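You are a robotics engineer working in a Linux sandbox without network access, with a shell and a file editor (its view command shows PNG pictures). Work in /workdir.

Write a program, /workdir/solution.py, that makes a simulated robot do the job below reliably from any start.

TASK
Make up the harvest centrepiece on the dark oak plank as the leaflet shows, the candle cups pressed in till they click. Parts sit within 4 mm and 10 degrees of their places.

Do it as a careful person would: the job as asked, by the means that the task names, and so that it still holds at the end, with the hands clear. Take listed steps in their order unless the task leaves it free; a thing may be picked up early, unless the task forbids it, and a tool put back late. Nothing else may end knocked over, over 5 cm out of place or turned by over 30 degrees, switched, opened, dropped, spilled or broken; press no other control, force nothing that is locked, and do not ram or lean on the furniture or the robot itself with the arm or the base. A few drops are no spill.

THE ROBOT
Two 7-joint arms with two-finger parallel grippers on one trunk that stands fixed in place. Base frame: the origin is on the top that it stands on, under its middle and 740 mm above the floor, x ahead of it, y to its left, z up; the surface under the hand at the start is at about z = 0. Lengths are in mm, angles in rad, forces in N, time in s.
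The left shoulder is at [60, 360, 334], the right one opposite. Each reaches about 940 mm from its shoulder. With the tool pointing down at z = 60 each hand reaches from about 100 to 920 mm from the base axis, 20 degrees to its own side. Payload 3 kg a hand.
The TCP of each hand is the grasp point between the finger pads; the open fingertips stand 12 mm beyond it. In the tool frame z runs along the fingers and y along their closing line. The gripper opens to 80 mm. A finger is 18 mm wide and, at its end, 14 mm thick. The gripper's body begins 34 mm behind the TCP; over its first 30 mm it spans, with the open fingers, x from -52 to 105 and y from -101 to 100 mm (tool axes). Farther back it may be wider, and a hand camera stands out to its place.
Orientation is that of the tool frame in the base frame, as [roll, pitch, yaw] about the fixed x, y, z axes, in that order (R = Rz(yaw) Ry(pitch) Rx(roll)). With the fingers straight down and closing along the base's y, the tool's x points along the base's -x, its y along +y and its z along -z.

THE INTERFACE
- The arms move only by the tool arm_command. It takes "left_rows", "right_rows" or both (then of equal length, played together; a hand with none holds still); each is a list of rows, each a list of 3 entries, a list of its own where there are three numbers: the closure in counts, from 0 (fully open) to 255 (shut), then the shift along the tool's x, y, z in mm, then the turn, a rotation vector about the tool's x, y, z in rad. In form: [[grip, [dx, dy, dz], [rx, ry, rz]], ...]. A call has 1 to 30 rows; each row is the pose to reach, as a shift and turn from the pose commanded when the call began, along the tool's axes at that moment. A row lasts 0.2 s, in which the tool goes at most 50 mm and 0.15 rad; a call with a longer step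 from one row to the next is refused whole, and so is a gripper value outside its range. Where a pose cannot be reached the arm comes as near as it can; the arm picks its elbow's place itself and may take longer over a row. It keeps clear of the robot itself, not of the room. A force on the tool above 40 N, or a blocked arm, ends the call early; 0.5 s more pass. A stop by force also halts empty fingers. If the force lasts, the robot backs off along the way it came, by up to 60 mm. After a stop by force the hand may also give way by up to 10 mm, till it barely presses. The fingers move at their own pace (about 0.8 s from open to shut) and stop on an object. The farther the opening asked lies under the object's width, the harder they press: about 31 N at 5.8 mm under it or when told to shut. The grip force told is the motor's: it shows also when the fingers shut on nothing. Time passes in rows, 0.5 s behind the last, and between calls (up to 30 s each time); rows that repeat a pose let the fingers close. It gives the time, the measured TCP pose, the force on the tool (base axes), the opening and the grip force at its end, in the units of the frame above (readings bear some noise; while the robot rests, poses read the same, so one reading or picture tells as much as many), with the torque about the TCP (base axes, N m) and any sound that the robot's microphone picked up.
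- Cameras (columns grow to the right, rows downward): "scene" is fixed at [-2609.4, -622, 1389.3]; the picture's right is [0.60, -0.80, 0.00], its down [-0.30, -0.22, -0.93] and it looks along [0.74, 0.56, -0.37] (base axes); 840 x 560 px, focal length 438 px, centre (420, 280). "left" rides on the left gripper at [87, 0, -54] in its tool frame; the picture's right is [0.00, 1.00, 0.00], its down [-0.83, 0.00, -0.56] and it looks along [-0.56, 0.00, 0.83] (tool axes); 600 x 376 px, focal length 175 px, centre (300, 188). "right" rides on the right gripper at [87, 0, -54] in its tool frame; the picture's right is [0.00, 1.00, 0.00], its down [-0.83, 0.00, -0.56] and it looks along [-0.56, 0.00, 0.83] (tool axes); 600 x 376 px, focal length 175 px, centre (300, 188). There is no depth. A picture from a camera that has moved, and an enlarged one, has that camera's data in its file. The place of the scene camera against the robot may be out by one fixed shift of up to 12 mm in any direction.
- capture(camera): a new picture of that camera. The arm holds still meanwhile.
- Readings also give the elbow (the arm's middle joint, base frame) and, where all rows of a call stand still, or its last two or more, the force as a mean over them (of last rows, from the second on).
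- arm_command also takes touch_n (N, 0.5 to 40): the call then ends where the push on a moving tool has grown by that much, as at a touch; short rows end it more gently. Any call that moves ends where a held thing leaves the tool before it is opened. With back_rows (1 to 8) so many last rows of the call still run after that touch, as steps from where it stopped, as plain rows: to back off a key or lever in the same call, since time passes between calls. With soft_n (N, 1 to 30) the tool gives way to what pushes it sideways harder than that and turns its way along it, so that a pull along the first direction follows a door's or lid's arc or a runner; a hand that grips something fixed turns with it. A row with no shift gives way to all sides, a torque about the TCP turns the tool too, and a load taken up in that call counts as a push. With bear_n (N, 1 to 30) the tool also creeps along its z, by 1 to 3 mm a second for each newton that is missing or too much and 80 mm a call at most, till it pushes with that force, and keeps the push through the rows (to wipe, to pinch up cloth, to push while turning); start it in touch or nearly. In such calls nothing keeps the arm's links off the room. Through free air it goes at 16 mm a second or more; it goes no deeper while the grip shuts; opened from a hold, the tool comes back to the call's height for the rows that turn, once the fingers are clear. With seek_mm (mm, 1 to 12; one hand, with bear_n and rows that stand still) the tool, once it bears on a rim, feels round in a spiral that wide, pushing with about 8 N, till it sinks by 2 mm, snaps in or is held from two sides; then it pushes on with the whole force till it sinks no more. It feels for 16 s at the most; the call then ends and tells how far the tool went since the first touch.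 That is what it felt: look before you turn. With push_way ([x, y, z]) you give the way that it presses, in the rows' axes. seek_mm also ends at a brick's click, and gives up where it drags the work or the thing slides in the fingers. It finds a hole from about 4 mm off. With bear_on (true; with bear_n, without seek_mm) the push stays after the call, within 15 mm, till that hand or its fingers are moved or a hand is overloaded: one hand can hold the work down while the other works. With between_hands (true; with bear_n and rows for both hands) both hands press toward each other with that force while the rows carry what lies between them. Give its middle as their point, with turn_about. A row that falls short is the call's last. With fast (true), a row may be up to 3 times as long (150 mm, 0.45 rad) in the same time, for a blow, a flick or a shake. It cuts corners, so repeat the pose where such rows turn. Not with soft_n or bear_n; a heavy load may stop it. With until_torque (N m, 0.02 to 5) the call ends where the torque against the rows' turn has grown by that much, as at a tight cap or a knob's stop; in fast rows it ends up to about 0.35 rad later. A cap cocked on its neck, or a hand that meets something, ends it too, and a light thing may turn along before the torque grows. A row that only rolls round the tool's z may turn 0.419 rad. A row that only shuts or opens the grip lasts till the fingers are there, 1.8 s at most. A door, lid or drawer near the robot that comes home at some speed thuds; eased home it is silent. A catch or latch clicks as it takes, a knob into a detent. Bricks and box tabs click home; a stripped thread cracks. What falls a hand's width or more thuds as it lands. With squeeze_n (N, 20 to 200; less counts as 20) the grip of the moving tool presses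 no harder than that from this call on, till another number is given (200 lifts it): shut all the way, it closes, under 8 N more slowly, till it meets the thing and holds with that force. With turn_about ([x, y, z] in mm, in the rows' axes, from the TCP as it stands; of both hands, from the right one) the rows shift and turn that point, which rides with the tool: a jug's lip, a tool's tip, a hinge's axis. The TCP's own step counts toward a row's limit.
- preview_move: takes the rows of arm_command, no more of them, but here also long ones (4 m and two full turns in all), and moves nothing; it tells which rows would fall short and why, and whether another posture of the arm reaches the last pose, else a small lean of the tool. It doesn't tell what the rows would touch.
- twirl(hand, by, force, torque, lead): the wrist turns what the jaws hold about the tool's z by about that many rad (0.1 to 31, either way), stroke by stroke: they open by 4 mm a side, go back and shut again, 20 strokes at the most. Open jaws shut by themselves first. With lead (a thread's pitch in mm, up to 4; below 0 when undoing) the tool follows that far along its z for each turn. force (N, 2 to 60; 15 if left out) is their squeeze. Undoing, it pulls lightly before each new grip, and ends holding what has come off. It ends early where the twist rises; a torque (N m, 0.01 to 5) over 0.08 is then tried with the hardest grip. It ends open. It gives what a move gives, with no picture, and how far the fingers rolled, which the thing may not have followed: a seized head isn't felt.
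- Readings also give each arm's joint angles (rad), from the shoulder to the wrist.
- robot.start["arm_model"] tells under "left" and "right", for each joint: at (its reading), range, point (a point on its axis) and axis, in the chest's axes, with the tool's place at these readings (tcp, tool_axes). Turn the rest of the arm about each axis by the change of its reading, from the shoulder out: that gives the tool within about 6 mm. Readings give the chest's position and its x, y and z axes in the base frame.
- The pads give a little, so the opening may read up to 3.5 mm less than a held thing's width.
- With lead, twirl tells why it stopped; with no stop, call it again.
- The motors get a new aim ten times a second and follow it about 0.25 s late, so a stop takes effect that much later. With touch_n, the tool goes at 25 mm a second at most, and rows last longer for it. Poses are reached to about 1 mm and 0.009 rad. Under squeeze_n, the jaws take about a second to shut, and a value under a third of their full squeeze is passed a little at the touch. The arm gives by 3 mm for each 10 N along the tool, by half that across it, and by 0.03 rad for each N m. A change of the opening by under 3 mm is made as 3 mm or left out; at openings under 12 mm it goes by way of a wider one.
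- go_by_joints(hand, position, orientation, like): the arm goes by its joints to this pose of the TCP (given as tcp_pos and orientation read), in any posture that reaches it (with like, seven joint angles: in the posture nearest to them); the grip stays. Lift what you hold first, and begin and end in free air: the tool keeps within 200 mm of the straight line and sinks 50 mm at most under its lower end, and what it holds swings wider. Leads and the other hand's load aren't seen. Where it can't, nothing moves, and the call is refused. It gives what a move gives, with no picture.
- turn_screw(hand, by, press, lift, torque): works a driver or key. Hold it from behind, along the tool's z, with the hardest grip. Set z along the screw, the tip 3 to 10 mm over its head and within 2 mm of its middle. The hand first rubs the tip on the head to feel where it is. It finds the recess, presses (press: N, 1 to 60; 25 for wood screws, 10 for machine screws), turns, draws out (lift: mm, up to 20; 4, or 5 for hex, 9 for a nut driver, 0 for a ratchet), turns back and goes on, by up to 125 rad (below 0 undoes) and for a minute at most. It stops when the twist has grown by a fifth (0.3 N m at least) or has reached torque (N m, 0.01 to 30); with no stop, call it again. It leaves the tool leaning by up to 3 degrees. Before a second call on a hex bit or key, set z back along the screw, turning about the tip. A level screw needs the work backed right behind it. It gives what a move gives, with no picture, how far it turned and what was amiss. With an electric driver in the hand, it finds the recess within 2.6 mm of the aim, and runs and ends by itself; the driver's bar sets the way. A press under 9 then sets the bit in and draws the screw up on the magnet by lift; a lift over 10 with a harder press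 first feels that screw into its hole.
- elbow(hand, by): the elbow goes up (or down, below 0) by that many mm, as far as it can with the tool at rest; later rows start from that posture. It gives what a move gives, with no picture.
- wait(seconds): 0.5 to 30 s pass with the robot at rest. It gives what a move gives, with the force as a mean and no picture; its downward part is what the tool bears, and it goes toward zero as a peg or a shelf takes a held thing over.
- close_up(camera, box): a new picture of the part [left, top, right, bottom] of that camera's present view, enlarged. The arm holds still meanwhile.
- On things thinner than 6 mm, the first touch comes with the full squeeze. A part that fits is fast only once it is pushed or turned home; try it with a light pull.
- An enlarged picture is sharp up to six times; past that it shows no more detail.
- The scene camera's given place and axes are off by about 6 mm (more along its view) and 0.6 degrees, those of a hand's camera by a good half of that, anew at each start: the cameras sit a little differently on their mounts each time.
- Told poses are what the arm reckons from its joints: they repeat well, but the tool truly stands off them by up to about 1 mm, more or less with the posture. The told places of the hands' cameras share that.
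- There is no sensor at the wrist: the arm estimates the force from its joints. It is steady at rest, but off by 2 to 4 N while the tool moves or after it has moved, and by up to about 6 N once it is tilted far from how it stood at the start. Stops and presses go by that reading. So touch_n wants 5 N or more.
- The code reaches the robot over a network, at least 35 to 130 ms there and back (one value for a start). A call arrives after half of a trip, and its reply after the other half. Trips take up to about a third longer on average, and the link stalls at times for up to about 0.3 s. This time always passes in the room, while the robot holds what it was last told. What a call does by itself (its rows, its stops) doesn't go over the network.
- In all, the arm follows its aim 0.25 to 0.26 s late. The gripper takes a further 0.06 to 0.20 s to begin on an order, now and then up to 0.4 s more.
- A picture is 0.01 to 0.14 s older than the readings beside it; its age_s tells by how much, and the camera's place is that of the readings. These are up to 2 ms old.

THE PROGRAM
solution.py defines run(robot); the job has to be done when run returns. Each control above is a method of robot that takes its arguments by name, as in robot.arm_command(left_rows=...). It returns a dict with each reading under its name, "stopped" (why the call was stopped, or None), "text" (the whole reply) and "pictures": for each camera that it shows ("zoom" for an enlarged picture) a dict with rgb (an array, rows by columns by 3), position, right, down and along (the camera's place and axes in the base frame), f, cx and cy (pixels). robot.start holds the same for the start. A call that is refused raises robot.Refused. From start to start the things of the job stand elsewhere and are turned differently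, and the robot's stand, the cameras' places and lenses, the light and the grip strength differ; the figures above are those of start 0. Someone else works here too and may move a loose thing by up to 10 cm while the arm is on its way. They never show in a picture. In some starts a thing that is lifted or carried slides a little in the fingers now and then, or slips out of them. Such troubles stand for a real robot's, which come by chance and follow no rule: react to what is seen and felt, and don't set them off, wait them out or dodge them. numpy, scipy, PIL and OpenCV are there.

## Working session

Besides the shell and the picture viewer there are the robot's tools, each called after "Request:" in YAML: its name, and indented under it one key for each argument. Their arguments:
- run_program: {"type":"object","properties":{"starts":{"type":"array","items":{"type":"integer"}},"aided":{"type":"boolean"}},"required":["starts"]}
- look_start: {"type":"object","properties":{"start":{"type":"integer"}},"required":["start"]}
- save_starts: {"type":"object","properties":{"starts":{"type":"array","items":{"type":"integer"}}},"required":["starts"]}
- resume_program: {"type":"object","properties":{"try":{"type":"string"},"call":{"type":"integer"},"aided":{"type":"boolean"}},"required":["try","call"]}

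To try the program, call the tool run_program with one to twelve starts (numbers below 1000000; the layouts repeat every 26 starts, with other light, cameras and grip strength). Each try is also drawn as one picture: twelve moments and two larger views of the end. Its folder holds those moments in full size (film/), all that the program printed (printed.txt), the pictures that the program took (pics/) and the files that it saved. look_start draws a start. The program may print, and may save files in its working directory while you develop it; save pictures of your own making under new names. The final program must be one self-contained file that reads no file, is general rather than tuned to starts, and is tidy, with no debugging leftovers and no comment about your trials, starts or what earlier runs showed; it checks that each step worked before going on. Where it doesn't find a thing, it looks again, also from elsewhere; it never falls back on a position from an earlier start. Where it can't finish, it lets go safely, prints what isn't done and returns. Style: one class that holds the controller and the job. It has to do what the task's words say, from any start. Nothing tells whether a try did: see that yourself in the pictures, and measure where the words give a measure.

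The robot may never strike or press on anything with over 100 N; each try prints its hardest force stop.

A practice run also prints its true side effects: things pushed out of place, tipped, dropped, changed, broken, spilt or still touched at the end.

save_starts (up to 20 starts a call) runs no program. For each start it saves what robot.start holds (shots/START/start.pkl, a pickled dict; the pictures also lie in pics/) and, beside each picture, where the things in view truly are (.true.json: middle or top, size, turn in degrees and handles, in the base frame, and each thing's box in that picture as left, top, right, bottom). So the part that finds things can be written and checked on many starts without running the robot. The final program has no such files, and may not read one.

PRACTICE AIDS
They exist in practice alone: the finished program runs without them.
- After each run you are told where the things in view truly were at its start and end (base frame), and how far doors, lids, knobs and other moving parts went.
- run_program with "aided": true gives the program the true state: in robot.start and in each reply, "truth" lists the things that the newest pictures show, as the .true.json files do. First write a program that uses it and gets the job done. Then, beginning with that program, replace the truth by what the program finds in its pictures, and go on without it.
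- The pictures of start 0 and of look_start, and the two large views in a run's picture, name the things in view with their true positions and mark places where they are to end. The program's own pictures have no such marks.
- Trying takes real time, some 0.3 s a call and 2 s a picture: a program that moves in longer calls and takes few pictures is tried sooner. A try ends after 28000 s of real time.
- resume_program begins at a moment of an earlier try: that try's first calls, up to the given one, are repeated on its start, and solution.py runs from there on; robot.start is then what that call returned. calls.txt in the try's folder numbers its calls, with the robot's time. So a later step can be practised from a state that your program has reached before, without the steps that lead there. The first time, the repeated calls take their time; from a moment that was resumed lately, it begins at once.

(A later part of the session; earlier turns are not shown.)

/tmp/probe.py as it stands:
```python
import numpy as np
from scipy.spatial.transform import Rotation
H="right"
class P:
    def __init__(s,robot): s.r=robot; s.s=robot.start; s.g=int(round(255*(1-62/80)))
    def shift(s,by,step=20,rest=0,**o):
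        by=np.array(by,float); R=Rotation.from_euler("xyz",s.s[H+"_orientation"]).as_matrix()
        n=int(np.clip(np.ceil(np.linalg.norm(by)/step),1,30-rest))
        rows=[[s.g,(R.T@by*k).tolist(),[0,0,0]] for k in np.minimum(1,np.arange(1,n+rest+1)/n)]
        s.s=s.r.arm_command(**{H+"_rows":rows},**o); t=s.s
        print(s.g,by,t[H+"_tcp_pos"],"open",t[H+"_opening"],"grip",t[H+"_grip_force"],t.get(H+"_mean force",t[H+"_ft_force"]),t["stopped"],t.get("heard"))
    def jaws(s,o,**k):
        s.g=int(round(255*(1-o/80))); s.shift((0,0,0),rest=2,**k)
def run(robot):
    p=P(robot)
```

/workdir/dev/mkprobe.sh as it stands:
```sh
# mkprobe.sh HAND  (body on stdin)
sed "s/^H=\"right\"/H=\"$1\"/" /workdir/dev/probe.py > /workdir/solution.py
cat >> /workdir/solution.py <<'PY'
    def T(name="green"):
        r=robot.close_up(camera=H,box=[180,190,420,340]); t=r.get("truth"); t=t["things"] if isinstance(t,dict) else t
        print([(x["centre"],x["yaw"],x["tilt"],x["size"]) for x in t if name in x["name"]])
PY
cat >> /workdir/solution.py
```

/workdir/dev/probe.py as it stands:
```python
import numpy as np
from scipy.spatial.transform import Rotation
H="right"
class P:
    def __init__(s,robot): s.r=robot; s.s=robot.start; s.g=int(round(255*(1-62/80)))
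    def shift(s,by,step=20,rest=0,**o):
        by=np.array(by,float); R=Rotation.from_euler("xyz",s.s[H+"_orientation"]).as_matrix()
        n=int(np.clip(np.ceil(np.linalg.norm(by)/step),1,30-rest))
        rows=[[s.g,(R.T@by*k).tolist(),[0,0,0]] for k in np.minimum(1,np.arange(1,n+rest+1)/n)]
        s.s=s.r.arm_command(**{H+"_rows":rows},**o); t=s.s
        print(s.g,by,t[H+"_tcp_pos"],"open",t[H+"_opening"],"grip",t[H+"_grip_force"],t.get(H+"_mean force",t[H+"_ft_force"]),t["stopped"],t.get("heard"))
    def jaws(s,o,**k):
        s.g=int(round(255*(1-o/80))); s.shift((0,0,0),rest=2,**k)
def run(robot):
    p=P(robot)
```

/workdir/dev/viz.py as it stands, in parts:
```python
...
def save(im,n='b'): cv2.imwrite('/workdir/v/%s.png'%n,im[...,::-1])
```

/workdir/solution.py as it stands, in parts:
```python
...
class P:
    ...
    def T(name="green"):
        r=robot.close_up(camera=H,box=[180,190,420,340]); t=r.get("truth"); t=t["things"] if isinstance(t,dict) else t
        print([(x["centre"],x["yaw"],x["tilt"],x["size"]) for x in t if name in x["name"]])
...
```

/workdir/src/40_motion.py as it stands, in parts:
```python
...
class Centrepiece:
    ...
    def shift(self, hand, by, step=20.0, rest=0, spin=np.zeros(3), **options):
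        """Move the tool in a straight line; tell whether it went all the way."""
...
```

Request:
resume_program:
  try: "057_start96"
  call: 916
  aided: true

```text
start 96: the program ran to its end; ended at 1811 s after 40 calls; force stops 0; side effects: cp green broken; cp green is still touched; picture: runs/063_start96/film.png
truly, at the start (base frame, mm): oak plank middle [321.0, 130.0, 23.0], turned -86.0 degrees; short candle middle [381.0, 476.0, 63.0], turned -87.0 degrees; tall candle middle [377.0, 551.0, 83.0], turned -87.0 degrees; short candle middle [384.0, 401.0, 63.0], turned -87.0 degrees; white gourd middle [367.0, -402.0, 30.0], turned -122.0 degrees; orange gourd middle [229.0, -144.0, 18.0], turned -119.0 degrees; green gourd middle [209.0, -95.0, 22.0], turned -74.0 degrees; striped gourd middle [436.0, -42.0, 31.0], turned -106.0 degrees; heather posy middle [418.0, -111.0, 14.0], turned -112.0 degrees; heather posy middle [84.0, -137.0, 14.0], turned -141.0 degrees; candle cup middle [460.0, 388.0, 21.0], turned -176.0 degrees; candle cup middle [218.0, 358.0, 21.0], turned 106.0 degrees; candle cup middle [444.0, 119.0, 21.0], turned 29.0 degrees; centrepiece leaflet middle [642.0, 94.0, 133.0], turned -94.0 degrees; candle block middle [346.0, 475.0, 17.0], turned -87.0 degrees; gourd block middle [325.0, -235.0, 17.0], turned -90.0 degrees
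truly, at the end (base frame, mm): oak plank middle [320.0, 130.0, 23.0], turned -86.0 degrees; short candle middle [358.0, 2.0, 106.0], turned 170.0 degrees; tall candle middle [348.0, 132.0, 127.0], turned -150.0 degrees; short candle middle [340.0, 261.0, 107.0], turned -28.0 degrees; white gourd middle [283.0, 253.0, 53.0], turned 139.0 degrees; orange gourd middle [288.0, 170.0, 51.0], turned 95.0 degrees; green gourd middle [210.0, -96.0, 22.0], turned -80.0 degrees; striped gourd middle [436.0, -42.0, 31.0], turned -106.0 degrees; heather posy middle [344.0, 196.0, 81.0], turned -41.0 degrees; heather posy middle [349.0, 64.0, 81.0], turned -107.0 degrees; candle cup middle [357.0, 2.0, 50.0], turned -154.0 degrees; candle cup middle [340.0, 262.0, 51.0], turned 36.0 degrees; candle cup middle [348.0, 132.0, 51.0], turned 164.0 degrees; gourd block middle [325.0, -235.0, 17.0], turned -90.0 degrees
(118, 43.3, 6.3, '', None) (118, 43.3, 6.4, '', None) (118, 43.1, 6.6, 'stopped in row 3 (le', None)
(121, 43.1, 6.8, '', None) (121, 43.1, 6.9, '', None) (118, 43.3, 6.8, '', None)
(124, 42.5, 10.4, '', None) (124, 42.5, 10.7, '', None) (118, 43.1, 6.9, '', None)
(127, 42.2, 13.0, '', None) (127, 42.2, 13.2, '', None) (118, 43.3, 6.8, '', None)
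(130, 41.1, 14.6, '', None) (130, 41.1, 14.8, '', None) (118, 42.9, 3.8, 'stopped in row 4 (le', None)
(133, 40.5, 15.4, '', None) (133, 40.5, 15.5, '', None) (118, 42.9, 2.0, 'stopped in row 4 (le', None)
(136, 40.0, 15.9, '', None) (136, 40.0, 15.7, '', None) (118, 42.7, 2.4, '', None)
(140, 39.2, 16.7, '', None) (140, 39.2, 17.2, '', None) (118, 42.5, 1.3, '', None)
```

```bash
cd /workdir && grep -n "def close_on" -A26 runs/032_start69/solution.py; grep -n "def pinch" -A8 runs/032_start69/solution.py; sed -n 1,3p runs/032_start69/calls.txt | cut -c1-300; awk '{ if ($0 ~ /11[7-9][0-9]\.[0-9]/ || $0 ~ /12[0-4][0-9]\.[0-9]/) print }' runs/032_start69/calls.txt | cut -c1-200 | head -20
```

```text
991:    def close_on(self, hand, hold):
992-        """Shut the fingers on a part; a gourd is frail, so they close on it step by step till they just hold it."""
993-        if hold.sort.family != "gourd":
994-            return self.set_jaws(hand, 0, rest=3)
995-        first = min(80 * (1 - self.grip[hand] / 255) - JAW_STEP, hold.width + 1)
996-        for opening in np.arange(first, 0.7 * hold.width, -JAW_STEP):
997-            self.set_jaws(hand, opening, rest=2)
998-            if self.squeeze(hand) > 6.5:
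999-                break
1000-
1001-    def check_hold(self, hand):
1002-        hold = self.held[hand]
1003-        if hold and self.squeeze(hand) < 4:
1004-            self.close_on(hand, hold)
1005-        if hold and (self.squeeze(hand) < 4 or self.opening(hand) < 0.4 * hold.width):
1006-            self.held[hand] = None
1007-            raise Setback(f"the {hold.sort.name} is not in the fingers")
1008-
1009-    # ------------------------------------------------------------ keeping clear
1010-
1011-    def parts(self):
1012-        return self.loose + list(self.placed.values())
1013-
1014-    def obstacles(self, without=None):
1015-        wall = solid((self.extent[2] + 490, 0, 0), (500, 3000, 3000))
1016-        solids = [BENCH, wall, *MAST, *PLINTHS]
1017-        solids += [board_solid(name, place) for name, place in self.boards.items()]
1 1.4 s arm_command
2 2.4 s arm_command
3 4.9 s go_by_joints
627 1170.3 s wait
628 1170.4 s close_up
629 1172.5 s go_by_joints
630 1177.1 s go_by_joints
631 1178.2 s wait
632 1178.3 s close_up
633 1182.0 s go_by_joints
634 1183.0 s arm_command
635 1184.2 s arm_command
636 1190.8 s arm_command
637 1192.0 s arm_command
638 1193.4 s arm_command
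639 1194.9 s arm_command
640 1195.9 s arm_command
641 1197.3 s arm_command
642 1199.1 s arm_command
643 1200.3 s arm_command
644 1201.6 s go_by_joints
645 1203.9 s go_by_joints
646 1206.8 s go_by_joints
```

```bash
cd /workdir && for c in white orange green striped; do echo $c; for d in runs/057_* runs/051_*; do awk -v c="$c" '/=====/{f=($3==c)} f' $d/log.txt | grep -E " shut " | awk '{printf "%s@%s ", $3, $4}'; done; echo; done
```

```text
white
42.8@15.7 43.1@15.7 43.4@17.4 42.7@18.3 42.9@18.0 42.4@15.8 42.6@17.1 42.0@18.2 42.6@17.5 43.0@14.6 43.3@17.2 42.6@19.5 42.2@17.0 42.6@14.8 42.9@16.0 43.2@15.7 42.6@19.1 42.6@18.4 43.4@14.9 42.6@13.2 42.9@11.2 42.4@18.6 42.1@13.2 42.7@17.7 43.2@16.1 42.9@15.2 63.6@0.0 64.0@0.1 37.4@16.1 41.0@16.1 
orange
43.6@17.4 43.7@15.6 43.4@17.3 43.3@18.6 43.2@18.3 43.4@15.3 43.2@15.9 42.5@19.9 43.7@16.7 43.7@17.1 41.4@17.7 42.5@18.2 42.9@18.7 43.7@15.2 43.5@16.5 43.0@15.9 43.1@15.4 43.5@15.3 43.2@17.2 43.1@18.6 43.2@16.9 43.8@15.2 43.9@13.8 43.6@16.7 43.0@18.5 42.7@15.6 43.2@18.5 43.2@15.5 43.3@18.9 
green
42.9@16.3 42.0@16.0 42.5@15.9 42.9@18.3 43.2@16.9 42.6@16.8 41.7@14.9 42.0@17.0 41.9@17.5 42.6@17.3 41.1@16.7 41.1@16.9 42.2@18.6 39.6@13.7 42.9@18.1 43.1@17.1 42.5@15.2 41.6@19.5 42.4@19.3 42.0@16.8 40.0@16.2 40.7@16.6 40.7@15.3 40.7@15.7 40.5@15.6 42.3@18.2 42.0@16.9 43.1@17.8 41.9@18.3 42.2@17.6 43.0@16.7 42.7@16.1 41.9@14.7 42.2@17.7 42.2@18.1 41.8@17.2 41.0@16.0 40.2@14.7 42.1@18.0 42.2@17.9 42.3@17.4 42.3@17.2 42.5@16.9 42.1@18.9 42.1@16.0 
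striped
42.6@15.4 42.8@15.1 42.7@17.7 42.6@18.4 42.8@13.2 42.3@10.7 42.5@16.0 41.8@17.9 42.9@17.4 42.2@18.3 42.2@19.6 42.6@18.9 42.6@12.6 43.1@15.3 43.2@16.5 43.1@19.4 41.5@14.9 41.8@14.4 42.9@16.9 42.6@14.8 42.6@20.5 42.2@18.0 43.0@13.1 42.9@12.8 43.8@16.9 42.4@13.9 42.6@17.5 42.1@16.7 42.9@15.5 42.5@19.7 
```

```bash
cd /workdir && cat dev/dbg.py | head -30; awk '/===== green/{f=1} /===== striped/{f=0} f' runs/032_start69/log.txt | cut -c1-160 | head -50; grep -n "squeeze_n\|JAW_STEP =" runs/032_start69/solution.py
```

```text
import os; os.environ["OPENBLAS_NUM_THREADS"]="1"
import sys, time, pickle
import numpy as np
np.set_printoptions(precision=2, suppress=True, linewidth=200)
_T0 = time.time(); _N = [0]
def dbg(*a):
    print("[%4d]" % (time.time() - _T0), *[round(float(v), 2) if isinstance(v, (float, np.floating)) else v for v in a], file=open("log.txt", "a"), flush=True)
def dump(name, obj):
    _N[0] += 1
    pickle.dump(obj, open("d%03d_%s.pkl" % (_N[0], name), "wb"))
    return _N[0]
def slim(views):
    from types import SimpleNamespace
    return [SimpleNamespace(**{**vars(v), 'hues': None, 'likeness': {}, 'plain': None, 'foreign': None, 'tint': (hues(v.rgb) - v.hues)[:, :1, :1].copy()}) for v in views]
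def show(b):
    return 'NONE' if not b else '%s%.0f/l%s/a%.0f/s%.0f/h%.1f/o%.0f' % (b.hand[0].upper(), b.cost, ','.join('%.0f' % degrees_between(m.R[:, 2], -Z) for m in b.moves), np.degrees(np.arctan2(b.hold.axis[0], -b.hold.axis[2])), np.degrees(np.arcsin(b.hold.axis[1])), b.hold.cost, b.moves[0].opening - b.hold.width) + "/w%.0f" % b.hold.width
[1142] ===== green gourd 7 t 1217.1 cpu 102.2
[1158] examine green gourd [ 510.22 -120.94   21.87] [ 0.25 -0.69 -0.18] tilt 86.26 fit 0.78 30
[1166] direct 0 44 [0] L7/l32,56/a-56/s0/h0.1/o18/w44
[1172]   check 103 0.87 0.58
[1177]   shut 43.3 9.6 [0.09 0.13 0.38] [0.76 0.72 0.17]
[1180] over L4/l56/a-56/s0/h0.1/o12/w44 [ 0.19  0.19  1.12  2.6  -1.14  1.3  -3.55]
[1198]   anchor [(104, [7, 8]), (105, [7])] [-0.64  0.01] -0.21 [ 0.51  0.26  0.22 -0.23 -0.26  0.29] max 0.24
[1199] measured green gourd [ 3.34  1.63 -0.71] 1.47 fit 0.61 open 43.3 sep 46 31
[1205]   aligned [ 0.1  -0.32  0.14] [ 0.   1.2 -0.8] True
[1212]   push 2.04 [-0.02 -0.11 -1.1 ] [0.  0.1] False
[1214]   push 0.84 [-0.02 -0.33 -1.32] [0.2 0.1] False
[1228]   anchor [(106, []), (107, [8])] [0.22 0.13] 0.06 [-0.   -0.    0.   -0.1  -0.06  0.12] max 0.04
[1228] verify green gourd [ 1.35  0.14 -0.27] 1.45 fit 0.66 32
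904:JAW_STEP = 3.2  # the least change of the opening that the gripper makes
1555:        self.set_jaws(hand, grasp.opening, squeeze_n=20 if sort.family in ("gourd", "posy") else 30)
```

```bash
cd /workdir && awk '$2>1217 && $2<1345' runs/032_start69/calls.txt | cut -c1-110 | tr '\n' ';' | sed 's/arm_command/a/g; s/go_by_joints/g/g; s/ s / /g'; grep "=====" runs/032_start69/log.txt | tail -2; sh dev/mkprobe.sh left <<'EOF'
    print(robot.start[H+"_opening"],robot.start[H+"_grip_force"]); T()
EOF
```

```text
653 1217.1 wait;654 1217.2 close_up;655 1219.8 g;656 1222.4 g;657 1226.0 g;658 1227.1 wait;659 1227.2 close_up;660 1230.7 g;661 1232.3 g;662 1233.4 wait;663 1233.5 close_up;664 1235.3 g;665 1236.7 g;666 1237.9 wait;667 1238.0 close_up;668 1244.3 g;669 1246.9 a;670 1248.8 g;671 1250.5 g;672 1251.7 g;673 1253.1 a;674 1254.2 wait;675 1254.3 close_up;676 1255.4 a;677 1256.4 a;678 1257.5 a;679 1262.5 a;680 1264.3 a;681 1265.7 a;682 1267.5 a;683 1269.1 a;684 1272.3 g;685 1274.8 g;686 1276.0 g;687 1278.8 a;688 1281.7 g;689 1282.8 wait;690 1283.0 close_up;691 1288.0 g;692 1289.1 wait;693 1289.2 close_up;694 1292.0 g;695 1294.9 g;696 1296.3 a;697 1302.9 a;698 1304.1 a;699 1305.5 a;700 1306.5 a;701 1308.0 a;702 1309.8 a;703 1311.0 a;704 1313.3 g;705 1314.7 g;706 1315.8 wait;707 1316.0 close_up;708 1319.0 g;709 1322.3 g;710 1323.6 g;711 1324.7 wait;712 1324.8 close_up;713 1327.7 g;714 1330.4 g;715 1331.5 wait;716 1331.6 close_up;717 1333.5 g;718 1334.6 wait;719 1334.7 close_up;720 1337.1 g;721 1338.2 wait;722 1338.3 close_up;723 1343.1 g;[1142] ===== green gourd 7 t 1217.1 cpu 102.2
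[1228] ===== striped gourd 8 t 1324.7 cpu 108.22
```

```bash
cd /workdir && sh dev/mkprobe.sh left <<'EOF'
    print(robot.start[H+"_opening"],robot.start[H+"_grip_force"]); T()
    for g in (112,122):
        p.g=g; p.shift((0,0,0),rest=2)
    T()
EOF
```

```text
(no output)
```

Request:
resume_program:
  try: "032_start69"
  call: 679
  aided: true

```text
start 69: the program ran to its end; ended at 1265 s after 4 calls; force stops 0; side effects: cp green is still touched; picture: runs/064_start69/film.png
truly, at the start (base frame, mm): oak plank middle [310.0, 100.0, 23.0], turned -90.0 degrees; short candle middle [460.0, 446.0, 63.0], turned -87.0 degrees; tall candle middle [457.0, 521.0, 83.0], turned -87.0 degrees; short candle middle [464.0, 371.0, 63.0], turned -87.0 degrees; white gourd middle [204.0, -5.0, 30.0], turned 8.0 degrees; orange gourd middle [347.0, -434.0, 23.0], turned 104.0 degrees; green gourd middle [518.0, -119.0, 22.0], turned 115.0 degrees; striped gourd middle [262.0, -307.0, 31.0], turned -160.0 degrees; heather posy middle [179.0, -122.0, 14.0], turned -39.0 degrees; heather posy middle [190.0, -202.0, 14.0], turned -21.0 degrees; candle cup middle [324.0, 554.0, 18.0], turned -124.0 degrees; candle cup middle [427.0, 235.0, 21.0], turned -131.0 degrees; candle cup middle [183.0, 74.0, 21.0], turned -18.0 degrees; centrepiece leaflet middle [632.0, 164.0, 133.0], turned -92.0 degrees; candle block middle [425.0, 444.0, 17.0], turned -87.0 degrees; gourd block middle [355.0, -255.0, 17.0], turned -86.0 degrees
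truly, at the end (base frame, mm): oak plank middle [310.0, 100.0, 23.0], turned -90.0 degrees; short candle middle [338.0, -30.0, 107.0], turned -18.0 degrees; tall candle middle [339.0, 100.0, 126.0], turned -93.0 degrees; short candle middle [338.0, 230.0, 106.0], turned -84.0 degrees; white gourd middle [280.0, 225.0, 53.0], turned -133.0 degrees; green gourd middle [518.0, -119.0, 22.0], turned 115.0 degrees; striped gourd middle [262.0, -307.0, 31.0], turned -160.0 degrees; candle cup middle [338.0, -30.0, 51.0], turned -104.0 degrees; candle cup middle [338.0, 230.0, 50.0], turned -180.0 degrees; gourd block middle [355.0, -255.0, 17.0], turned -86.0 degrees; centrepiece leaflet middle [639.0, 162.0, 133.0], turned -90.0 degrees
61.9 0.0
[([518.0, -119.0, 22.0], 115.0, 86, [45.0, 47.0, 69.0])]
112 [0. 0. 0.] [508.4, -121.8, 24.3] open 45.4 grip 1.5 [0.5, 1.09, -0.56] None None
122 [0. 0. 0.] [508.3, -121.8, 24.3] open 43.3 grip 9.3 [0.48, 1.11, -0.53] None None
[([518.0, -119.0, 22.0], 115.0, 86, [45.0, 47.0, 69.0])]
```

```bash
cd /workdir; sh dev/mkprobe.sh left <<'EOF'
    print(robot.start[H+"_opening"],robot.start[H+"_grip_force"])
EOF
```

```text
(no output)
```

Request:
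resume_program:
  try: "032_start69"
  call: 703

```text
start 69: the program ran to its end; ended at 1311 s after 0 calls; force stops 0; side effects: none; picture: runs/065_start69/film.png
truly, at the start (base frame, mm): oak plank middle [310.0, 100.0, 23.0], turned -90.0 degrees; short candle middle [460.0, 446.0, 63.0], turned -87.0 degrees; tall candle middle [457.0, 521.0, 83.0], turned -87.0 degrees; short candle middle [464.0, 371.0, 63.0], turned -87.0 degrees; white gourd middle [204.0, -5.0, 30.0], turned 8.0 degrees; orange gourd middle [347.0, -434.0, 23.0], turned 104.0 degrees; green gourd middle [518.0, -119.0, 22.0], turned 115.0 degrees; striped gourd middle [262.0, -307.0, 31.0], turned -160.0 degrees; heather posy middle [179.0, -122.0, 14.0], turned -39.0 degrees; heather posy middle [190.0, -202.0, 14.0], turned -21.0 degrees; candle cup middle [324.0, 554.0, 18.0], turned -124.0 degrees; candle cup middle [427.0, 235.0, 21.0], turned -131.0 degrees; candle cup middle [183.0, 74.0, 21.0], turned -18.0 degrees; centrepiece leaflet middle [632.0, 164.0, 133.0], turned -92.0 degrees; candle block middle [425.0, 444.0, 17.0], turned -87.0 degrees; gourd block middle [355.0, -255.0, 17.0], turned -86.0 degrees
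truly, at the end (base frame, mm): oak plank middle [310.0, 100.0, 23.0], turned -90.0 degrees; short candle middle [338.0, -30.0, 107.0], turned -18.0 degrees; tall candle middle [339.0, 100.0, 126.0], turned -93.0 degrees; short candle middle [338.0, 230.0, 106.0], turned -84.0 degrees; white gourd middle [280.0, 225.0, 53.0], turned -133.0 degrees; orange gourd middle [279.0, 141.0, 51.0], turned 25.0 degrees; green gourd middle [280.0, 57.0, 58.0], turned 11.0 degrees; striped gourd middle [262.0, -307.0, 31.0], turned -160.0 degrees; heather posy middle [336.0, 161.0, 81.0], turned -7.0 degrees; heather posy middle [338.0, 35.0, 81.0], turned -145.0 degrees; candle cup middle [338.0, -30.0, 51.0], turned -104.0 degrees; candle cup middle [338.0, 230.0, 50.0], turned -180.0 degrees; candle cup middle [338.0, 100.0, 50.0], turned 36.0 degrees; gourd block middle [355.0, -255.0, 17.0], turned -86.0 degrees; centrepiece leaflet middle [639.0, 162.0, 133.0], turned -90.0 degrees
56.3 0.0
```

```bash
cd /workdir; tail -1 runs/032_start71/calls.txt; tail -1 runs/032_start44/calls.txt; tail -1 runs/032_start69/calls.txt;  grep "=====" runs/032_start71/log.txt | tail -2; awk '$2>1215 && $2<1330' runs/032_start71/calls.txt | cut -c1-110 | tr '\n' ';' | sed 's/arm_command/a/g; s/go_by_joints/g/g; s/ s / /g'
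```

```text
832 1488.4 s go_by_joints
970 1821.8 s go_by_joints
805 1518.2 s go_by_joints
[1120] ===== green gourd 7 t 1196.2 cpu 94.65
[1198] ===== striped gourd 8 t 1293.6 cpu 99.59
683 1215.7 g;684 1218.1 a;685 1220.0 g;686 1221.8 g;687 1223.2 a;688 1224.3 wait;689 1224.3 close_up;690 1225.4 a;691 1226.4 a;692 1227.4 a;693 1232.5 a;694 1234.3 a;695 1235.7 a;696 1237.5 a;697 1239.1 a;698 1240.1 g;699 1241.7 g;700 1243.2 g;701 1246.0 a;702 1248.1 g;703 1249.9 g;704 1251.0 wait;705 1251.0 close_up;706 1252.6 g;707 1256.0 g;708 1257.1 wait;709 1257.1 close_up;710 1260.1 g;711 1262.6 g;712 1263.5 a;713 1264.7 a;714 1265.7 a;715 1266.7 a;716 1267.7 a;717 1268.6 a;718 1269.6 a;719 1276.2 a;720 1277.4 a;721 1278.8 a;722 1279.8 a;723 1281.1 a;724 1282.9 a;725 1284.1 a;726 1289.1 g;727 1290.1 wait;728 1290.2 close_up;729 1292.5 g;730 1293.6 wait;731 1293.6 close_up;732 1294.9 g;733 1300.7 g;734 1301.8 wait;735 1301.9 close_up;736 1304.2 g;737 1305.3 wait;738 1305.3 close_up;739 1307.2 g;740 1308.3 wait;741 1308.3 close_up;742 1312.2 g;743 1315.2 g;744 1317.8 a;745 1320.8 g;746 1323.0 g;747 1324.3 a;748 1325.4 wait;749 1325.5 close_up;750 1326.5 a;
```

Request:
resume_program:
  try: "032_start71"
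  call: 697

```text
start 71: the program ran to its end; ended at 1241 s after 0 calls; force stops 0; side effects: cp green is still touched; picture: runs/066_start71/film.png
truly, at the start (base frame, mm): oak plank middle [259.0, 180.0, 23.0], turned 91.0 degrees; short candle middle [430.0, 565.0, 63.0], turned -100.0 degrees; tall candle middle [443.0, 638.0, 83.0], turned -100.0 degrees; short candle middle [418.0, 491.0, 63.0], turned -100.0 degrees; white gourd middle [447.0, -146.0, 30.0], turned -53.0 degrees; orange gourd middle [424.0, -217.0, 17.0], turned 172.0 degrees; striped gourd middle [199.0, -111.0, 31.0], turned 161.0 degrees; heather posy middle [421.0, 96.0, 14.0], turned -102.0 degrees; heather posy middle [109.0, -132.0, 14.0], turned -178.0 degrees; candle cup middle [199.0, 642.0, 21.0], turned -58.0 degrees; candle cup middle [449.0, 234.0, 21.0], turned -150.0 degrees; candle cup middle [464.0, 368.0, 21.0], turned 161.0 degrees; centrepiece leaflet middle [604.0, 146.0, 133.0], turned -90.0 degrees; candle block middle [396.0, 570.0, 17.0], turned -100.0 degrees; gourd block middle [325.0, -135.0, 17.0], turned -90.0 degrees
truly, at the end (base frame, mm): oak plank middle [259.0, 180.0, 23.0], turned 91.0 degrees; short candle middle [229.0, 309.0, 106.0], turned -59.0 degrees; tall candle middle [231.0, 179.0, 127.0], turned 86.0 degrees; short candle middle [232.0, 50.0, 107.0], turned 168.0 degrees; white gourd middle [291.0, 55.0, 53.0], turned 57.0 degrees; green gourd middle [327.0, -281.0, 112.0], turned 12.0 degrees; striped gourd middle [199.0, -111.0, 31.0], turned 161.0 degrees; heather posy middle [228.0, 119.0, 81.0], turned -108.0 degrees; heather posy middle [231.0, 245.0, 81.0], turned -135.0 degrees; candle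 cup middle [230.0, 310.0, 50.0], turned -107.0 degrees; candle cup middle [233.0, 50.0, 51.0], turned 139.0 degrees; candle cup middle [231.0, 180.0, 51.0], turned 15.0 degrees; gourd block middle [325.0, -135.0, 17.0], turned -90.0 degrees; price slate middle [305.0, -625.0, 39.0], turned -90.0 degrees; slotted block middle [305.0, -625.0, 10.0], turned -90.0 degrees; corner post middle [430.0, -704.0, 42.0], turned 0.0 degrees
43.2 10.3
```

Request:
resume_program:
  try: "032_start71"
  call: 832

```text
start 71: the program ran to its end; ended at 1492 s after 0 calls; force stops 0; side effects: none; picture: runs/067_start71/film.png
truly, at the start (base frame, mm): oak plank middle [259.0, 180.0, 23.0], turned 91.0 degrees; short candle middle [430.0, 565.0, 63.0], turned -100.0 degrees; tall candle middle [443.0, 638.0, 83.0], turned -100.0 degrees; short candle middle [418.0, 491.0, 63.0], turned -100.0 degrees; white gourd middle [447.0, -146.0, 30.0], turned -53.0 degrees; orange gourd middle [424.0, -217.0, 17.0], turned 172.0 degrees; striped gourd middle [199.0, -111.0, 31.0], turned 161.0 degrees; heather posy middle [421.0, 96.0, 14.0], turned -102.0 degrees; heather posy middle [109.0, -132.0, 14.0], turned -178.0 degrees; candle cup middle [199.0, 642.0, 21.0], turned -58.0 degrees; candle cup middle [449.0, 234.0, 21.0], turned -150.0 degrees; candle cup middle [464.0, 368.0, 21.0], turned 161.0 degrees; centrepiece leaflet middle [604.0, 146.0, 133.0], turned -90.0 degrees; candle block middle [396.0, 570.0, 17.0], turned -100.0 degrees; gourd block middle [325.0, -135.0, 17.0], turned -90.0 degrees
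truly, at the end (base frame, mm): oak plank middle [259.0, 180.0, 23.0], turned 91.0 degrees; short candle middle [229.0, 309.0, 106.0], turned -59.0 degrees; tall candle middle [231.0, 179.0, 127.0], turned 86.0 degrees; short candle middle [232.0, 50.0, 107.0], turned 168.0 degrees; white gourd middle [291.0, 55.0, 53.0], turned 57.0 degrees; orange gourd middle [289.0, 138.0, 51.0], turned 6.0 degrees; green gourd middle [288.0, 222.0, 58.0], turned 176.0 degrees; striped gourd middle [288.0, 306.0, 54.0], turned -167.0 degrees; heather posy middle [228.0, 119.0, 81.0], turned -108.0 degrees; heather posy middle [231.0, 245.0, 81.0], turned -135.0 degrees; candle cup middle [230.0, 310.0, 50.0], turned -107.0 degrees; candle cup middle [233.0, 50.0, 51.0], turned 139.0 degrees; candle cup middle [231.0, 180.0, 51.0], turned 15.0 degrees; corner post middle [430.0, -704.0, 42.0], turned 0.0 degrees; price slate middle [305.0, -625.0, 39.0], turned -90.0 degrees
56.3 0.0
```

```bash
cd /workdir; awk '/===== green/{f=1} /===== striped/{f=0} f' runs/032_start44/log.txt | cut -c1-160 | head -50; awk '$2>1635 && $2<1740' runs/032_start44/calls.txt | cut -c1-110 | tr '\n' ';' | sed 's/arm_command/a/g; s/go_by_joints/g/g; s/ s / /g'
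```

```text
[1608] ===== green gourd 7 t 1525.0 cpu 234.84
[1620] examine green gourd [206.41 -97.69  22.24] [-2.15  2.96 -0.31] tilt 88.83 fit 0.77 35
[1626] direct 0 44 [0] L5/l34,56/a56/s0/h0.1/o18/w44
[1632]   check 129 0.9 0.58
[1639]   shut 43.4 6.8 [ 0.01  0.05 -0.12] [-0.58  0.83  2.2 ]
[1642] over L3/l56/a56/s0/h0.1/o12/w44 [ 0.7   0.06  0.55  2.65 -1.06  1.18 -0.44]
[1662]   anchor [(130, [7, 8]), (131, [7, 8])] [-0.4   0.82] 0.2 [ 0.43  0.39 -0.36 -0.26 -0.77 -1.28] max 0.38
[1663] measured green gourd [ 1.6  -1.13  0.28] 2.49 fit 0.34 open 43.4 sep 53 36
[1673]   aligned [ 0.1  -0.23 -0.02] [-1.   1.7  1.3] True
[1679]   push 2.27 [ 0.13  0.19 -0.57] [0. 0.] False
[1680]   push 1.07 [-0.17  0.45 -0.32] [0.4 0.2] False
[1692]   anchor [(132, [8]), (133, [8])] [ 0.02 -0.35] 0.02 [-0.09  0.24 -0.    0.08 -0.08  0.18] max 0.07
[1692] verify green gourd [ 1.6  -0.09 -0.48] 0.64 fit 0.72 37
862 1636.7 g;863 1637.7 wait;864 1637.8 close_up;865 1639.5 g;866 1642.6 g;867 1643.7 wait;868 1643.7 close_up;869 1644.8 g;870 1646.7 g;871 1647.8 g;872 1648.8 wait;873 1648.9 close_up;874 1651.3 g;875 1653.0 g;876 1655.0 g;877 1657.6 a;878 1660.5 g;879 1662.5 g;880 1663.8 a;881 1664.9 wait;882 1665.0 close_up;883 1666.0 a;884 1671.1 a;885 1673.4 a;886 1674.7 a;887 1676.1 a;888 1678.0 a;889 1680.3 a;890 1682.0 g;891 1685.4 g;892 1686.6 g;893 1689.4 a;894 1692.1 g;895 1693.0 g;896 1694.0 wait;897 1694.1 close_up;898 1695.5 g;899 1698.7 g;900 1701.8 g;901 1703.3 g;902 1704.3 wait;903 1704.4 close_up;904 1705.7 g;905 1708.1 g;906 1710.5 g;907 1711.7 a;908 1713.0 a;909 1714.0 a;910 1714.9 a;911 1715.8 a;912 1716.8 a;913 1717.8 a;914 1724.3 a;915 1725.5 a;916 1726.8 a;917 1727.8 a;918 1729.3 a;919 1731.1 a;920 1732.2 a;921 1733.2 g;922 1735.1 g;923 1737.7 g;
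```

Request:
resume_program:
  try: "032_start44"
  call: 970

```text
start 44: the program ran to its end; ended at 1822 s after 0 calls; force stops 0; side effects: none; picture: runs/068_start44/film.png
truly, at the start (base frame, mm): oak plank middle [321.0, 130.0, 23.0], turned -86.0 degrees; short candle middle [381.0, 476.0, 63.0], turned -87.0 degrees; tall candle middle [377.0, 551.0, 83.0], turned -87.0 degrees; short candle middle [384.0, 402.0, 63.0], turned -87.0 degrees; white gourd middle [367.0, -402.0, 30.0], turned -122.0 degrees; orange gourd middle [229.0, -144.0, 18.0], turned -119.0 degrees; green gourd middle [209.0, -95.0, 22.0], turned -74.0 degrees; striped gourd middle [436.0, -42.0, 31.0], turned -106.0 degrees; heather posy middle [418.0, -111.0, 14.0], turned -112.0 degrees; heather posy middle [85.0, -137.0, 14.0], turned -141.0 degrees; candle cup middle [460.0, 388.0, 21.0], turned -176.0 degrees; candle cup middle [218.0, 358.0, 21.0], turned 106.0 degrees; candle cup middle [444.0, 119.0, 21.0], turned 29.0 degrees; centrepiece leaflet middle [642.0, 94.0, 133.0], turned -94.0 degrees; candle block middle [346.0, 475.0, 17.0], turned -87.0 degrees; gourd block middle [325.0, -235.0, 17.0], turned -90.0 degrees
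truly, at the end (base frame, mm): oak plank middle [321.0, 130.0, 23.0], turned -86.0 degrees; short candle middle [358.0, 2.0, 107.0], turned 170.0 degrees; tall candle middle [348.0, 132.0, 127.0], turned -169.0 degrees; short candle middle [340.0, 262.0, 107.0], turned -29.0 degrees; white gourd middle [283.0, 254.0, 53.0], turned 117.0 degrees; orange gourd middle [288.0, 170.0, 51.0], turned 101.0 degrees; green gourd middle [294.0, 87.0, 58.0], turned 24.0 degrees; striped gourd middle [299.0, 4.0, 54.0], turned 104.0 degrees; heather posy middle [345.0, 198.0, 81.0], turned -41.0 degrees; heather posy middle [354.0, 63.0, 81.0], turned -99.0 degrees; candle cup middle [340.0, 262.0, 51.0], turned 162.0 degrees; candle cup middle [358.0, 2.0, 51.0], turned -95.0 degrees; candle cup middle [349.0, 132.0, 51.0], turned -14.0 degrees
56.3 0.0
```

```bash
cd /workdir && head -3 runs/035_start66/calls.txt; tail -5 runs/035_start66/calls.txt; cat > /tmp/body.txt <<'EOF'
    import io,contextlib
    def q(g,rest=3):
        p.g=g
        with contextlib.redirect_stdout(io.StringIO()): p.shift((0,0,0),rest=rest)
        return "%.1f@%.1f%s"%(p.s[H+"_opening"],p.s[H+"_grip_force"],"!" if p.s["stopped"] else "")
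    out=[]
    for k in range(30):
        q(58+(k*7)%24); out.append(q(123+k%2))
    print(" ".join(out))
EOF
sh dev/mkprobe.sh left < /tmp/body.txt
```

```text
1 1.0 s arm_command
2 1.9 s arm_command
3 5.1 s go_by_joints
684 1241.1 s arm_command
685 1242.4 s arm_command
686 1244.7 s arm_command
687 1245.9 s arm_command
688 1247.2 s arm_command
```

Request:
resume_program:
  try: "057_start96"
  call: 916

```text
start 96: the program ran to its end; ended at 1844 s after 60 calls; force stops 0; side effects: cp green broken; cp green is still touched; picture: runs/069_start96/film.png
truly, at the start (base frame, mm): oak plank middle [321.0, 130.0, 23.0], turned -86.0 degrees; short candle middle [381.0, 476.0, 63.0], turned -87.0 degrees; tall candle middle [377.0, 551.0, 83.0], turned -87.0 degrees; short candle middle [384.0, 401.0, 63.0], turned -87.0 degrees; white gourd middle [367.0, -402.0, 30.0], turned -122.0 degrees; orange gourd middle [229.0, -144.0, 18.0], turned -119.0 degrees; green gourd middle [209.0, -95.0, 22.0], turned -74.0 degrees; striped gourd middle [436.0, -42.0, 31.0], turned -106.0 degrees; heather posy middle [418.0, -111.0, 14.0], turned -112.0 degrees; heather posy middle [84.0, -137.0, 14.0], turned -141.0 degrees; candle cup middle [460.0, 388.0, 21.0], turned -176.0 degrees; candle cup middle [218.0, 358.0, 21.0], turned 106.0 degrees; candle cup middle [444.0, 119.0, 21.0], turned 29.0 degrees; centrepiece leaflet middle [642.0, 94.0, 133.0], turned -94.0 degrees; candle block middle [346.0, 475.0, 17.0], turned -87.0 degrees; gourd block middle [325.0, -235.0, 17.0], turned -90.0 degrees
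truly, at the end (base frame, mm): oak plank middle [320.0, 130.0, 23.0], turned -86.0 degrees; short candle middle [358.0, 2.0, 106.0], turned 170.0 degrees; tall candle middle [348.0, 132.0, 127.0], turned -150.0 degrees; short candle middle [340.0, 261.0, 107.0], turned -28.0 degrees; white gourd middle [283.0, 253.0, 53.0], turned 139.0 degrees; orange gourd middle [288.0, 170.0, 51.0], turned 95.0 degrees; green gourd middle [209.0, -96.0, 22.0], turned -57.0 degrees; striped gourd middle [436.0, -42.0, 31.0], turned -106.0 degrees; heather posy middle [344.0, 196.0, 81.0], turned -41.0 degrees; heather posy middle [349.0, 64.0, 81.0], turned -107.0 degrees; candle cup middle [357.0, 2.0, 50.0], turned -154.0 degrees; candle cup middle [340.0, 262.0, 51.0], turned 36.0 degrees; candle cup middle [348.0, 132.0, 51.0], turned 164.0 degrees; gourd block middle [325.0, -235.0, 17.0], turned -90.0 degrees
43.1@7.2 42.9@8.1 43.1@7.0 42.7@9.8 42.9@7.6 42.9@8.4 43.1@7.0 42.5@10.2 43.1@7.6 42.5@11.2 42.9@9.5 42.9@7.5 42.7@9.9 42.9@8.3 42.9@8.0 42.7@9.1 42.9@8.1 42.5@8.8 42.7@7.3 42.2@10.0 42.5@7.9 42.7@7.1 41.1@0.0! 41.1@0.7 41.1@0.0 40.5@0.5 41.4@0.0 40.5@0.5 41.8@0.0 40.9@0.6
```

```bash
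cd /workdir && cat > /tmp/body.txt <<'EOF'
    import io,contextlib
    def q(g,rest=3):
        p.g=g
        with contextlib.redirect_stdout(io.StringIO()): p.shift((0,0,0),rest=rest)
        return "%.1f@%.1f%s"%(p.s[H+"_opening"],p.s[H+"_grip_force"],"!" if p.s["stopped"] else "")
    out=[]
    for k in range(24):
        q(58+(k*7)%24)
        if k>=22: T()
        out.append(q(123+k%2))
        if k>=22: T(); print(p.s["stopped"], p.s.get("heard"))
    q(60); T()
    print(" ".join(out))
EOF
sh dev/mkprobe.sh left < /tmp/body.txt
```

```text
(no output)
```

Request:
resume_program:
  try: "057_start96"
  call: 916
  aided: true

```text
start 96: the program ran to its end; ended at 1823 s after 54 calls; force stops 0; side effects: cp green broken; picture: runs/070_start96/film.png
truly, at the start (base frame, mm): oak plank middle [321.0, 130.0, 23.0], turned -86.0 degrees; short candle middle [381.0, 476.0, 63.0], turned -87.0 degrees; tall candle middle [377.0, 551.0, 83.0], turned -87.0 degrees; short candle middle [384.0, 401.0, 63.0], turned -87.0 degrees; white gourd middle [367.0, -402.0, 30.0], turned -122.0 degrees; orange gourd middle [229.0, -144.0, 18.0], turned -119.0 degrees; green gourd middle [209.0, -95.0, 22.0], turned -74.0 degrees; striped gourd middle [436.0, -42.0, 31.0], turned -106.0 degrees; heather posy middle [418.0, -111.0, 14.0], turned -112.0 degrees; heather posy middle [84.0, -137.0, 14.0], turned -141.0 degrees; candle cup middle [460.0, 388.0, 21.0], turned -176.0 degrees; candle cup middle [218.0, 358.0, 21.0], turned 106.0 degrees; candle cup middle [444.0, 119.0, 21.0], turned 29.0 degrees; centrepiece leaflet middle [642.0, 94.0, 133.0], turned -94.0 degrees; candle block middle [346.0, 475.0, 17.0], turned -87.0 degrees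; gourd block middle [325.0, -235.0, 17.0], turned -90.0 degrees
truly, at the end (base frame, mm): oak plank middle [320.0, 130.0, 23.0], turned -86.0 degrees; short candle middle [358.0, 2.0, 106.0], turned 170.0 degrees; tall candle middle [348.0, 132.0, 127.0], turned -150.0 degrees; short candle middle [340.0, 261.0, 107.0], turned -28.0 degrees; white gourd middle [283.0, 253.0, 53.0], turned 139.0 degrees; orange gourd middle [288.0, 170.0, 51.0], turned 95.0 degrees; green gourd middle [210.0, -97.0, 22.0], turned -75.0 degrees; striped gourd middle [436.0, -42.0, 31.0], turned -106.0 degrees; heather posy middle [344.0, 196.0, 81.0], turned -41.0 degrees; heather posy middle [349.0, 64.0, 81.0], turned -107.0 degrees; candle cup middle [357.0, 2.0, 50.0], turned -154.0 degrees; candle cup middle [340.0, 262.0, 51.0], turned 36.0 degrees; candle cup middle [348.0, 132.0, 51.0], turned 164.0 degrees; gourd block middle [325.0, -235.0, 17.0], turned -90.0 degrees
[([210.0, -99.0, 23.0], 170.0, 91, [45.0, 47.0, 69.0])]
[([209.0, -98.0, 22.0], -84.0, 89, [45.0, 47.0, 69.0])]
stopped in row 4 (left hand): the held thing left the tool; the commanded pose is now the measured one None
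[([208.0, -96.0, 22.0], -57.0, 84, [45.0, 47.0, 69.0])]
[([210.0, -97.0, 22.0], -75.0, 87, [45.0, 47.0, 69.0])]
None None
[([210.0, -97.0, 22.0], -75.0, 87, [45.0, 47.0, 69.0])]
43.1@7.2 42.9@8.1 43.1@7.0 42.7@9.8 42.9@7.6 42.9@8.4 43.1@7.0 42.5@10.2 43.1@7.6 42.5@11.2 42.9@9.5 42.9@7.5 42.7@9.9 42.9@8.3 42.9@8.0 42.7@9.1 42.9@8.1 42.5@8.8 42.7@7.3 42.2@10.0 42.5@7.9 42.7@7.1 41.1@0.4! 41.1@0.1
```

```bash
cd /workdir && ls runs/070_start96/pics | tail -12; python3 -c "
from PIL import Image; import glob
f=sorted(glob.glob('runs/070_start96/pics/*.png')+glob.glob('runs/070_start96/pics/*.jpg'))[-5:]
ims=[Image.open(x).convert('RGB') for x in f]; print(ims[0].size)
ims=[i.resize((480,300)) for i in ims]
o=Image.new('RGB',(1440,600))
for k,i in enumerate(ims): o.paste(i,(480*(k%3),300*(k//3)))
o.save('v/b.png')"
```

```text
1026_zoom.json
1026_zoom.png
1029_zoom.json
1029_zoom.png
1031_zoom.json
1031_zoom.png
1033_zoom.json
1033_zoom.png
1035_zoom.json
1035_zoom.png
(600, 376)
```

View /workdir/v/b.png

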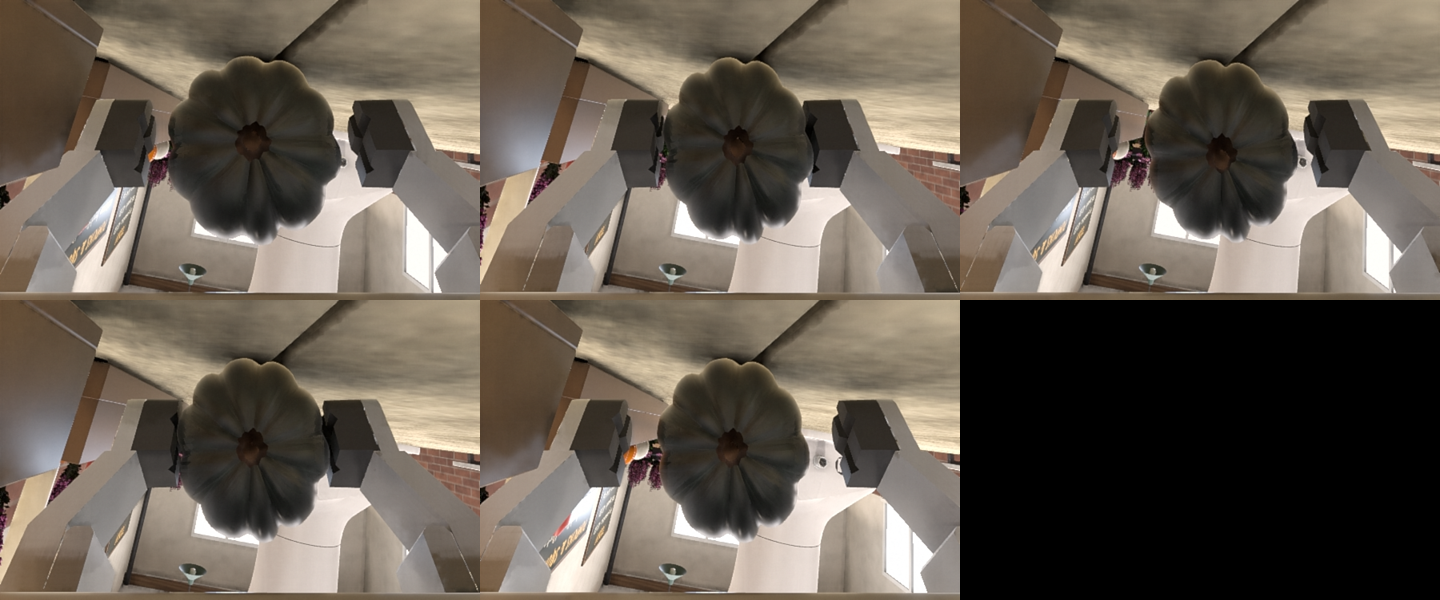

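```bash
cd /workdir && cat > /tmp/body.txt <<'EOF'
    import io,contextlib
    def q(g,rest=2):
        p.g=g
        with contextlib.redirect_stdout(io.StringIO()): p.shift((0,0,0),rest=rest)
        return "%.1f@%.0f%s"%(p.s[H+"_opening"],p.s[H+"_grip_force"],"!" if p.s["stopped"] else "")
    out=[]
    for k in range(70):
        q(58+(k*7)%24)
        for g in range(108+k%3,126,3):
            q(g-11); a=q(g)
            if p.s[H+"_grip_force"]>1: break
        else:
            print("gone at",k); break
        b=q(g+10)
        if k<4 or k%10==0 or "!" in a+b: out.append(f"{k}:{g} {a} {b};")
    print(" ".join(out))
    q(60)
EOF
sh dev/mkprobe.sh left < /tmp/body.txt
```

```text
(no output)
```

Request:
resume_program:
  try: "057_start96"
  call: 916

```text
start 96: the program ran to its end; ended at 1921 s after 130 calls; force stops 0; side effects: cp green broken; picture: runs/071_start96/film.png
truly, at the start (base frame, mm): oak plank middle [321.0, 130.0, 23.0], turned -86.0 degrees; short candle middle [381.0, 476.0, 63.0], turned -87.0 degrees; tall candle middle [377.0, 551.0, 83.0], turned -87.0 degrees; short candle middle [384.0, 401.0, 63.0], turned -87.0 degrees; white gourd middle [367.0, -402.0, 30.0], turned -122.0 degrees; orange gourd middle [229.0, -144.0, 18.0], turned -119.0 degrees; green gourd middle [209.0, -95.0, 22.0], turned -74.0 degrees; striped gourd middle [436.0, -42.0, 31.0], turned -106.0 degrees; heather posy middle [418.0, -111.0, 14.0], turned -112.0 degrees; heather posy middle [84.0, -137.0, 14.0], turned -141.0 degrees; candle cup middle [460.0, 388.0, 21.0], turned -176.0 degrees; candle cup middle [218.0, 358.0, 21.0], turned 106.0 degrees; candle cup middle [444.0, 119.0, 21.0], turned 29.0 degrees;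 centrepiece leaflet middle [642.0, 94.0, 133.0], turned -94.0 degrees; candle block middle [346.0, 475.0, 17.0], turned -87.0 degrees; gourd block middle [325.0, -235.0, 17.0], turned -90.0 degrees
truly, at the end (base frame, mm): oak plank middle [320.0, 130.0, 23.0], turned -86.0 degrees; short candle middle [358.0, 2.0, 106.0], turned 170.0 degrees; tall candle middle [348.0, 132.0, 127.0], turned -150.0 degrees; short candle middle [340.0, 261.0, 107.0], turned -28.0 degrees; white gourd middle [283.0, 253.0, 53.0], turned 139.0 degrees; orange gourd middle [288.0, 170.0, 51.0], turned 95.0 degrees; green gourd middle [209.0, -96.0, 22.0], turned -62.0 degrees; striped gourd middle [436.0, -42.0, 31.0], turned -106.0 degrees; heather posy middle [344.0, 196.0, 81.0], turned -41.0 degrees; heather posy middle [349.0, 64.0, 81.0], turned -107.0 degrees; candle cup middle [357.0, 2.0, 50.0], turned -154.0 degrees; candle cup middle [340.0, 262.0, 51.0], turned 36.0 degrees; candle cup middle [348.0, 132.0, 51.0], turned 164.0 degrees; gourd block middle [325.0, -235.0, 17.0], turned -90.0 degrees
gone at 15
0:114 43.6@5 42.5@9; 1:115 44.0@2 42.2@9; 2:113 44.7@1 42.2@9; 3:111 44.7@1 42.9@6; 6:114 44.4@2! 42.5@8; 10:115 44.2@2 42.5@9; 12:114 44.2@1! 42.5@9;
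```

```bash
cd /workdir && cat > /tmp/body.txt <<'EOF'
    import io,contextlib
    out=[]
    def q(g,rest=2):
        p.g=g
        with contextlib.redirect_stdout(io.StringIO()): p.shift((0,0,0),rest=rest)
        out.append("%d:%.1f@%.0f%s"%(g,p.s[H+"_opening"],p.s[H+"_grip_force"],"!" if p.s["stopped"] else "")+("%s"%np.round(p.s[H+"_ft_force"]).astype(int) if g>117 else "")+(str(p.s["heard"]) if p.s.get("heard") else ""))
    for k in range(16):
        q(58+(k*7)%24); out[-1]="|"
        for g in range(108+k%3,126,3):
            q(g-11); out.pop(); q(g)
            if p.s[H+"_grip_force"]>1: break
            if k<14: out.pop()
        else:
            break
        q(g+10)
    print(" ".join(out))
    q(60)
EOF
sh dev/mkprobe.sh left < /tmp/body.txt
```

```text
(no output)
```

Request:
resume_program:
  try: "057_start96"
  call: 916

```text
start 96: the program ran to its end; ended at 1921 s after 130 calls; force stops 0; side effects: cp green broken; picture: runs/072_start96/film.png
truly, at the start (base frame, mm): oak plank middle [321.0, 130.0, 23.0], turned -86.0 degrees; short candle middle [381.0, 476.0, 63.0], turned -87.0 degrees; tall candle middle [377.0, 551.0, 83.0], turned -87.0 degrees; short candle middle [384.0, 401.0, 63.0], turned -87.0 degrees; white gourd middle [367.0, -402.0, 30.0], turned -122.0 degrees; orange gourd middle [229.0, -144.0, 18.0], turned -119.0 degrees; green gourd middle [209.0, -95.0, 22.0], turned -74.0 degrees; striped gourd middle [436.0, -42.0, 31.0], turned -106.0 degrees; heather posy middle [418.0, -111.0, 14.0], turned -112.0 degrees; heather posy middle [84.0, -137.0, 14.0], turned -141.0 degrees; candle cup middle [460.0, 388.0, 21.0], turned -176.0 degrees; candle cup middle [218.0, 358.0, 21.0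], turned 106.0 degrees; candle cup middle [444.0, 119.0, 21.0], turned 29.0 degrees; centrepiece leaflet middle [642.0, 94.0, 133.0], turned -94.0 degrees; candle block middle [346.0, 475.0, 17.0], turned -87.0 degrees; gourd block middle [325.0, -235.0, 17.0], turned -90.0 degrees
truly, at the end (base frame, mm): oak plank middle [320.0, 130.0, 23.0], turned -86.0 degrees; short candle middle [358.0, 2.0, 106.0], turned 170.0 degrees; tall candle middle [348.0, 132.0, 127.0], turned -150.0 degrees; short candle middle [340.0, 261.0, 107.0], turned -28.0 degrees; white gourd middle [283.0, 253.0, 53.0], turned 139.0 degrees; orange gourd middle [288.0, 170.0, 51.0], turned 95.0 degrees; green gourd middle [209.0, -96.0, 22.0], turned -62.0 degrees; striped gourd middle [436.0, -42.0, 31.0], turned -106.0 degrees; heather posy middle [344.0, 196.0, 81.0], turned -41.0 degrees; heather posy middle [349.0, 64.0, 81.0], turned -107.0 degrees; candle cup middle [357.0, 2.0, 50.0], turned -154.0 degrees; candle cup middle [340.0, 262.0, 51.0], turned 36.0 degrees; candle cup middle [348.0, 132.0, 51.0], turned 164.0 degrees; gourd block middle [325.0, -235.0, 17.0], turned -90.0 degrees
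| 114:43.6@5 124:42.5@9[1 2 0] | 115:44.0@2 125:42.2@9[2 2 0] | 113:44.7@1 123:42.2@9[1 2 0] | 111:44.7@1 121:42.9@6[1 2 0] | 115:43.1@6 125:42.2@10[1 2 0] | 113:44.7@1 123:42.9@7[2 2 0] | 114:44.4@2! 124:42.5@8[ 1  2 -1] | 115:44.2@2 125:42.5@9[ 1  2 -1] | 113:44.9@1 123:42.7@8[ 0  2 -1] | 114:43.3@5 124:42.5@9[0 2 0] | 115:44.2@2 125:42.5@9[0 2 0] | 113:44.9@1 123:42.7@7[ 0  2 -2] | 114:44.2@1! 124:42.5@9[ 0  2 -2] | 115:44.0@2 125:42.2@9[ 0  2 -2] | 110:45.8@0 113:44.9@1 116:43.8@1! 119:42.9@0[-2  2 -1] 122:42.0@0[-2  2 -1] 125:40.0@6[-1  2 -1] 135:39.2@10[-1  2 -1] | 108:47.3@0 111:44.2@0 114:44.2@0 117:43.1@0 120:42.2@0[ 0  2 -1] 123:41.6@1[ 0  2 -1]
```

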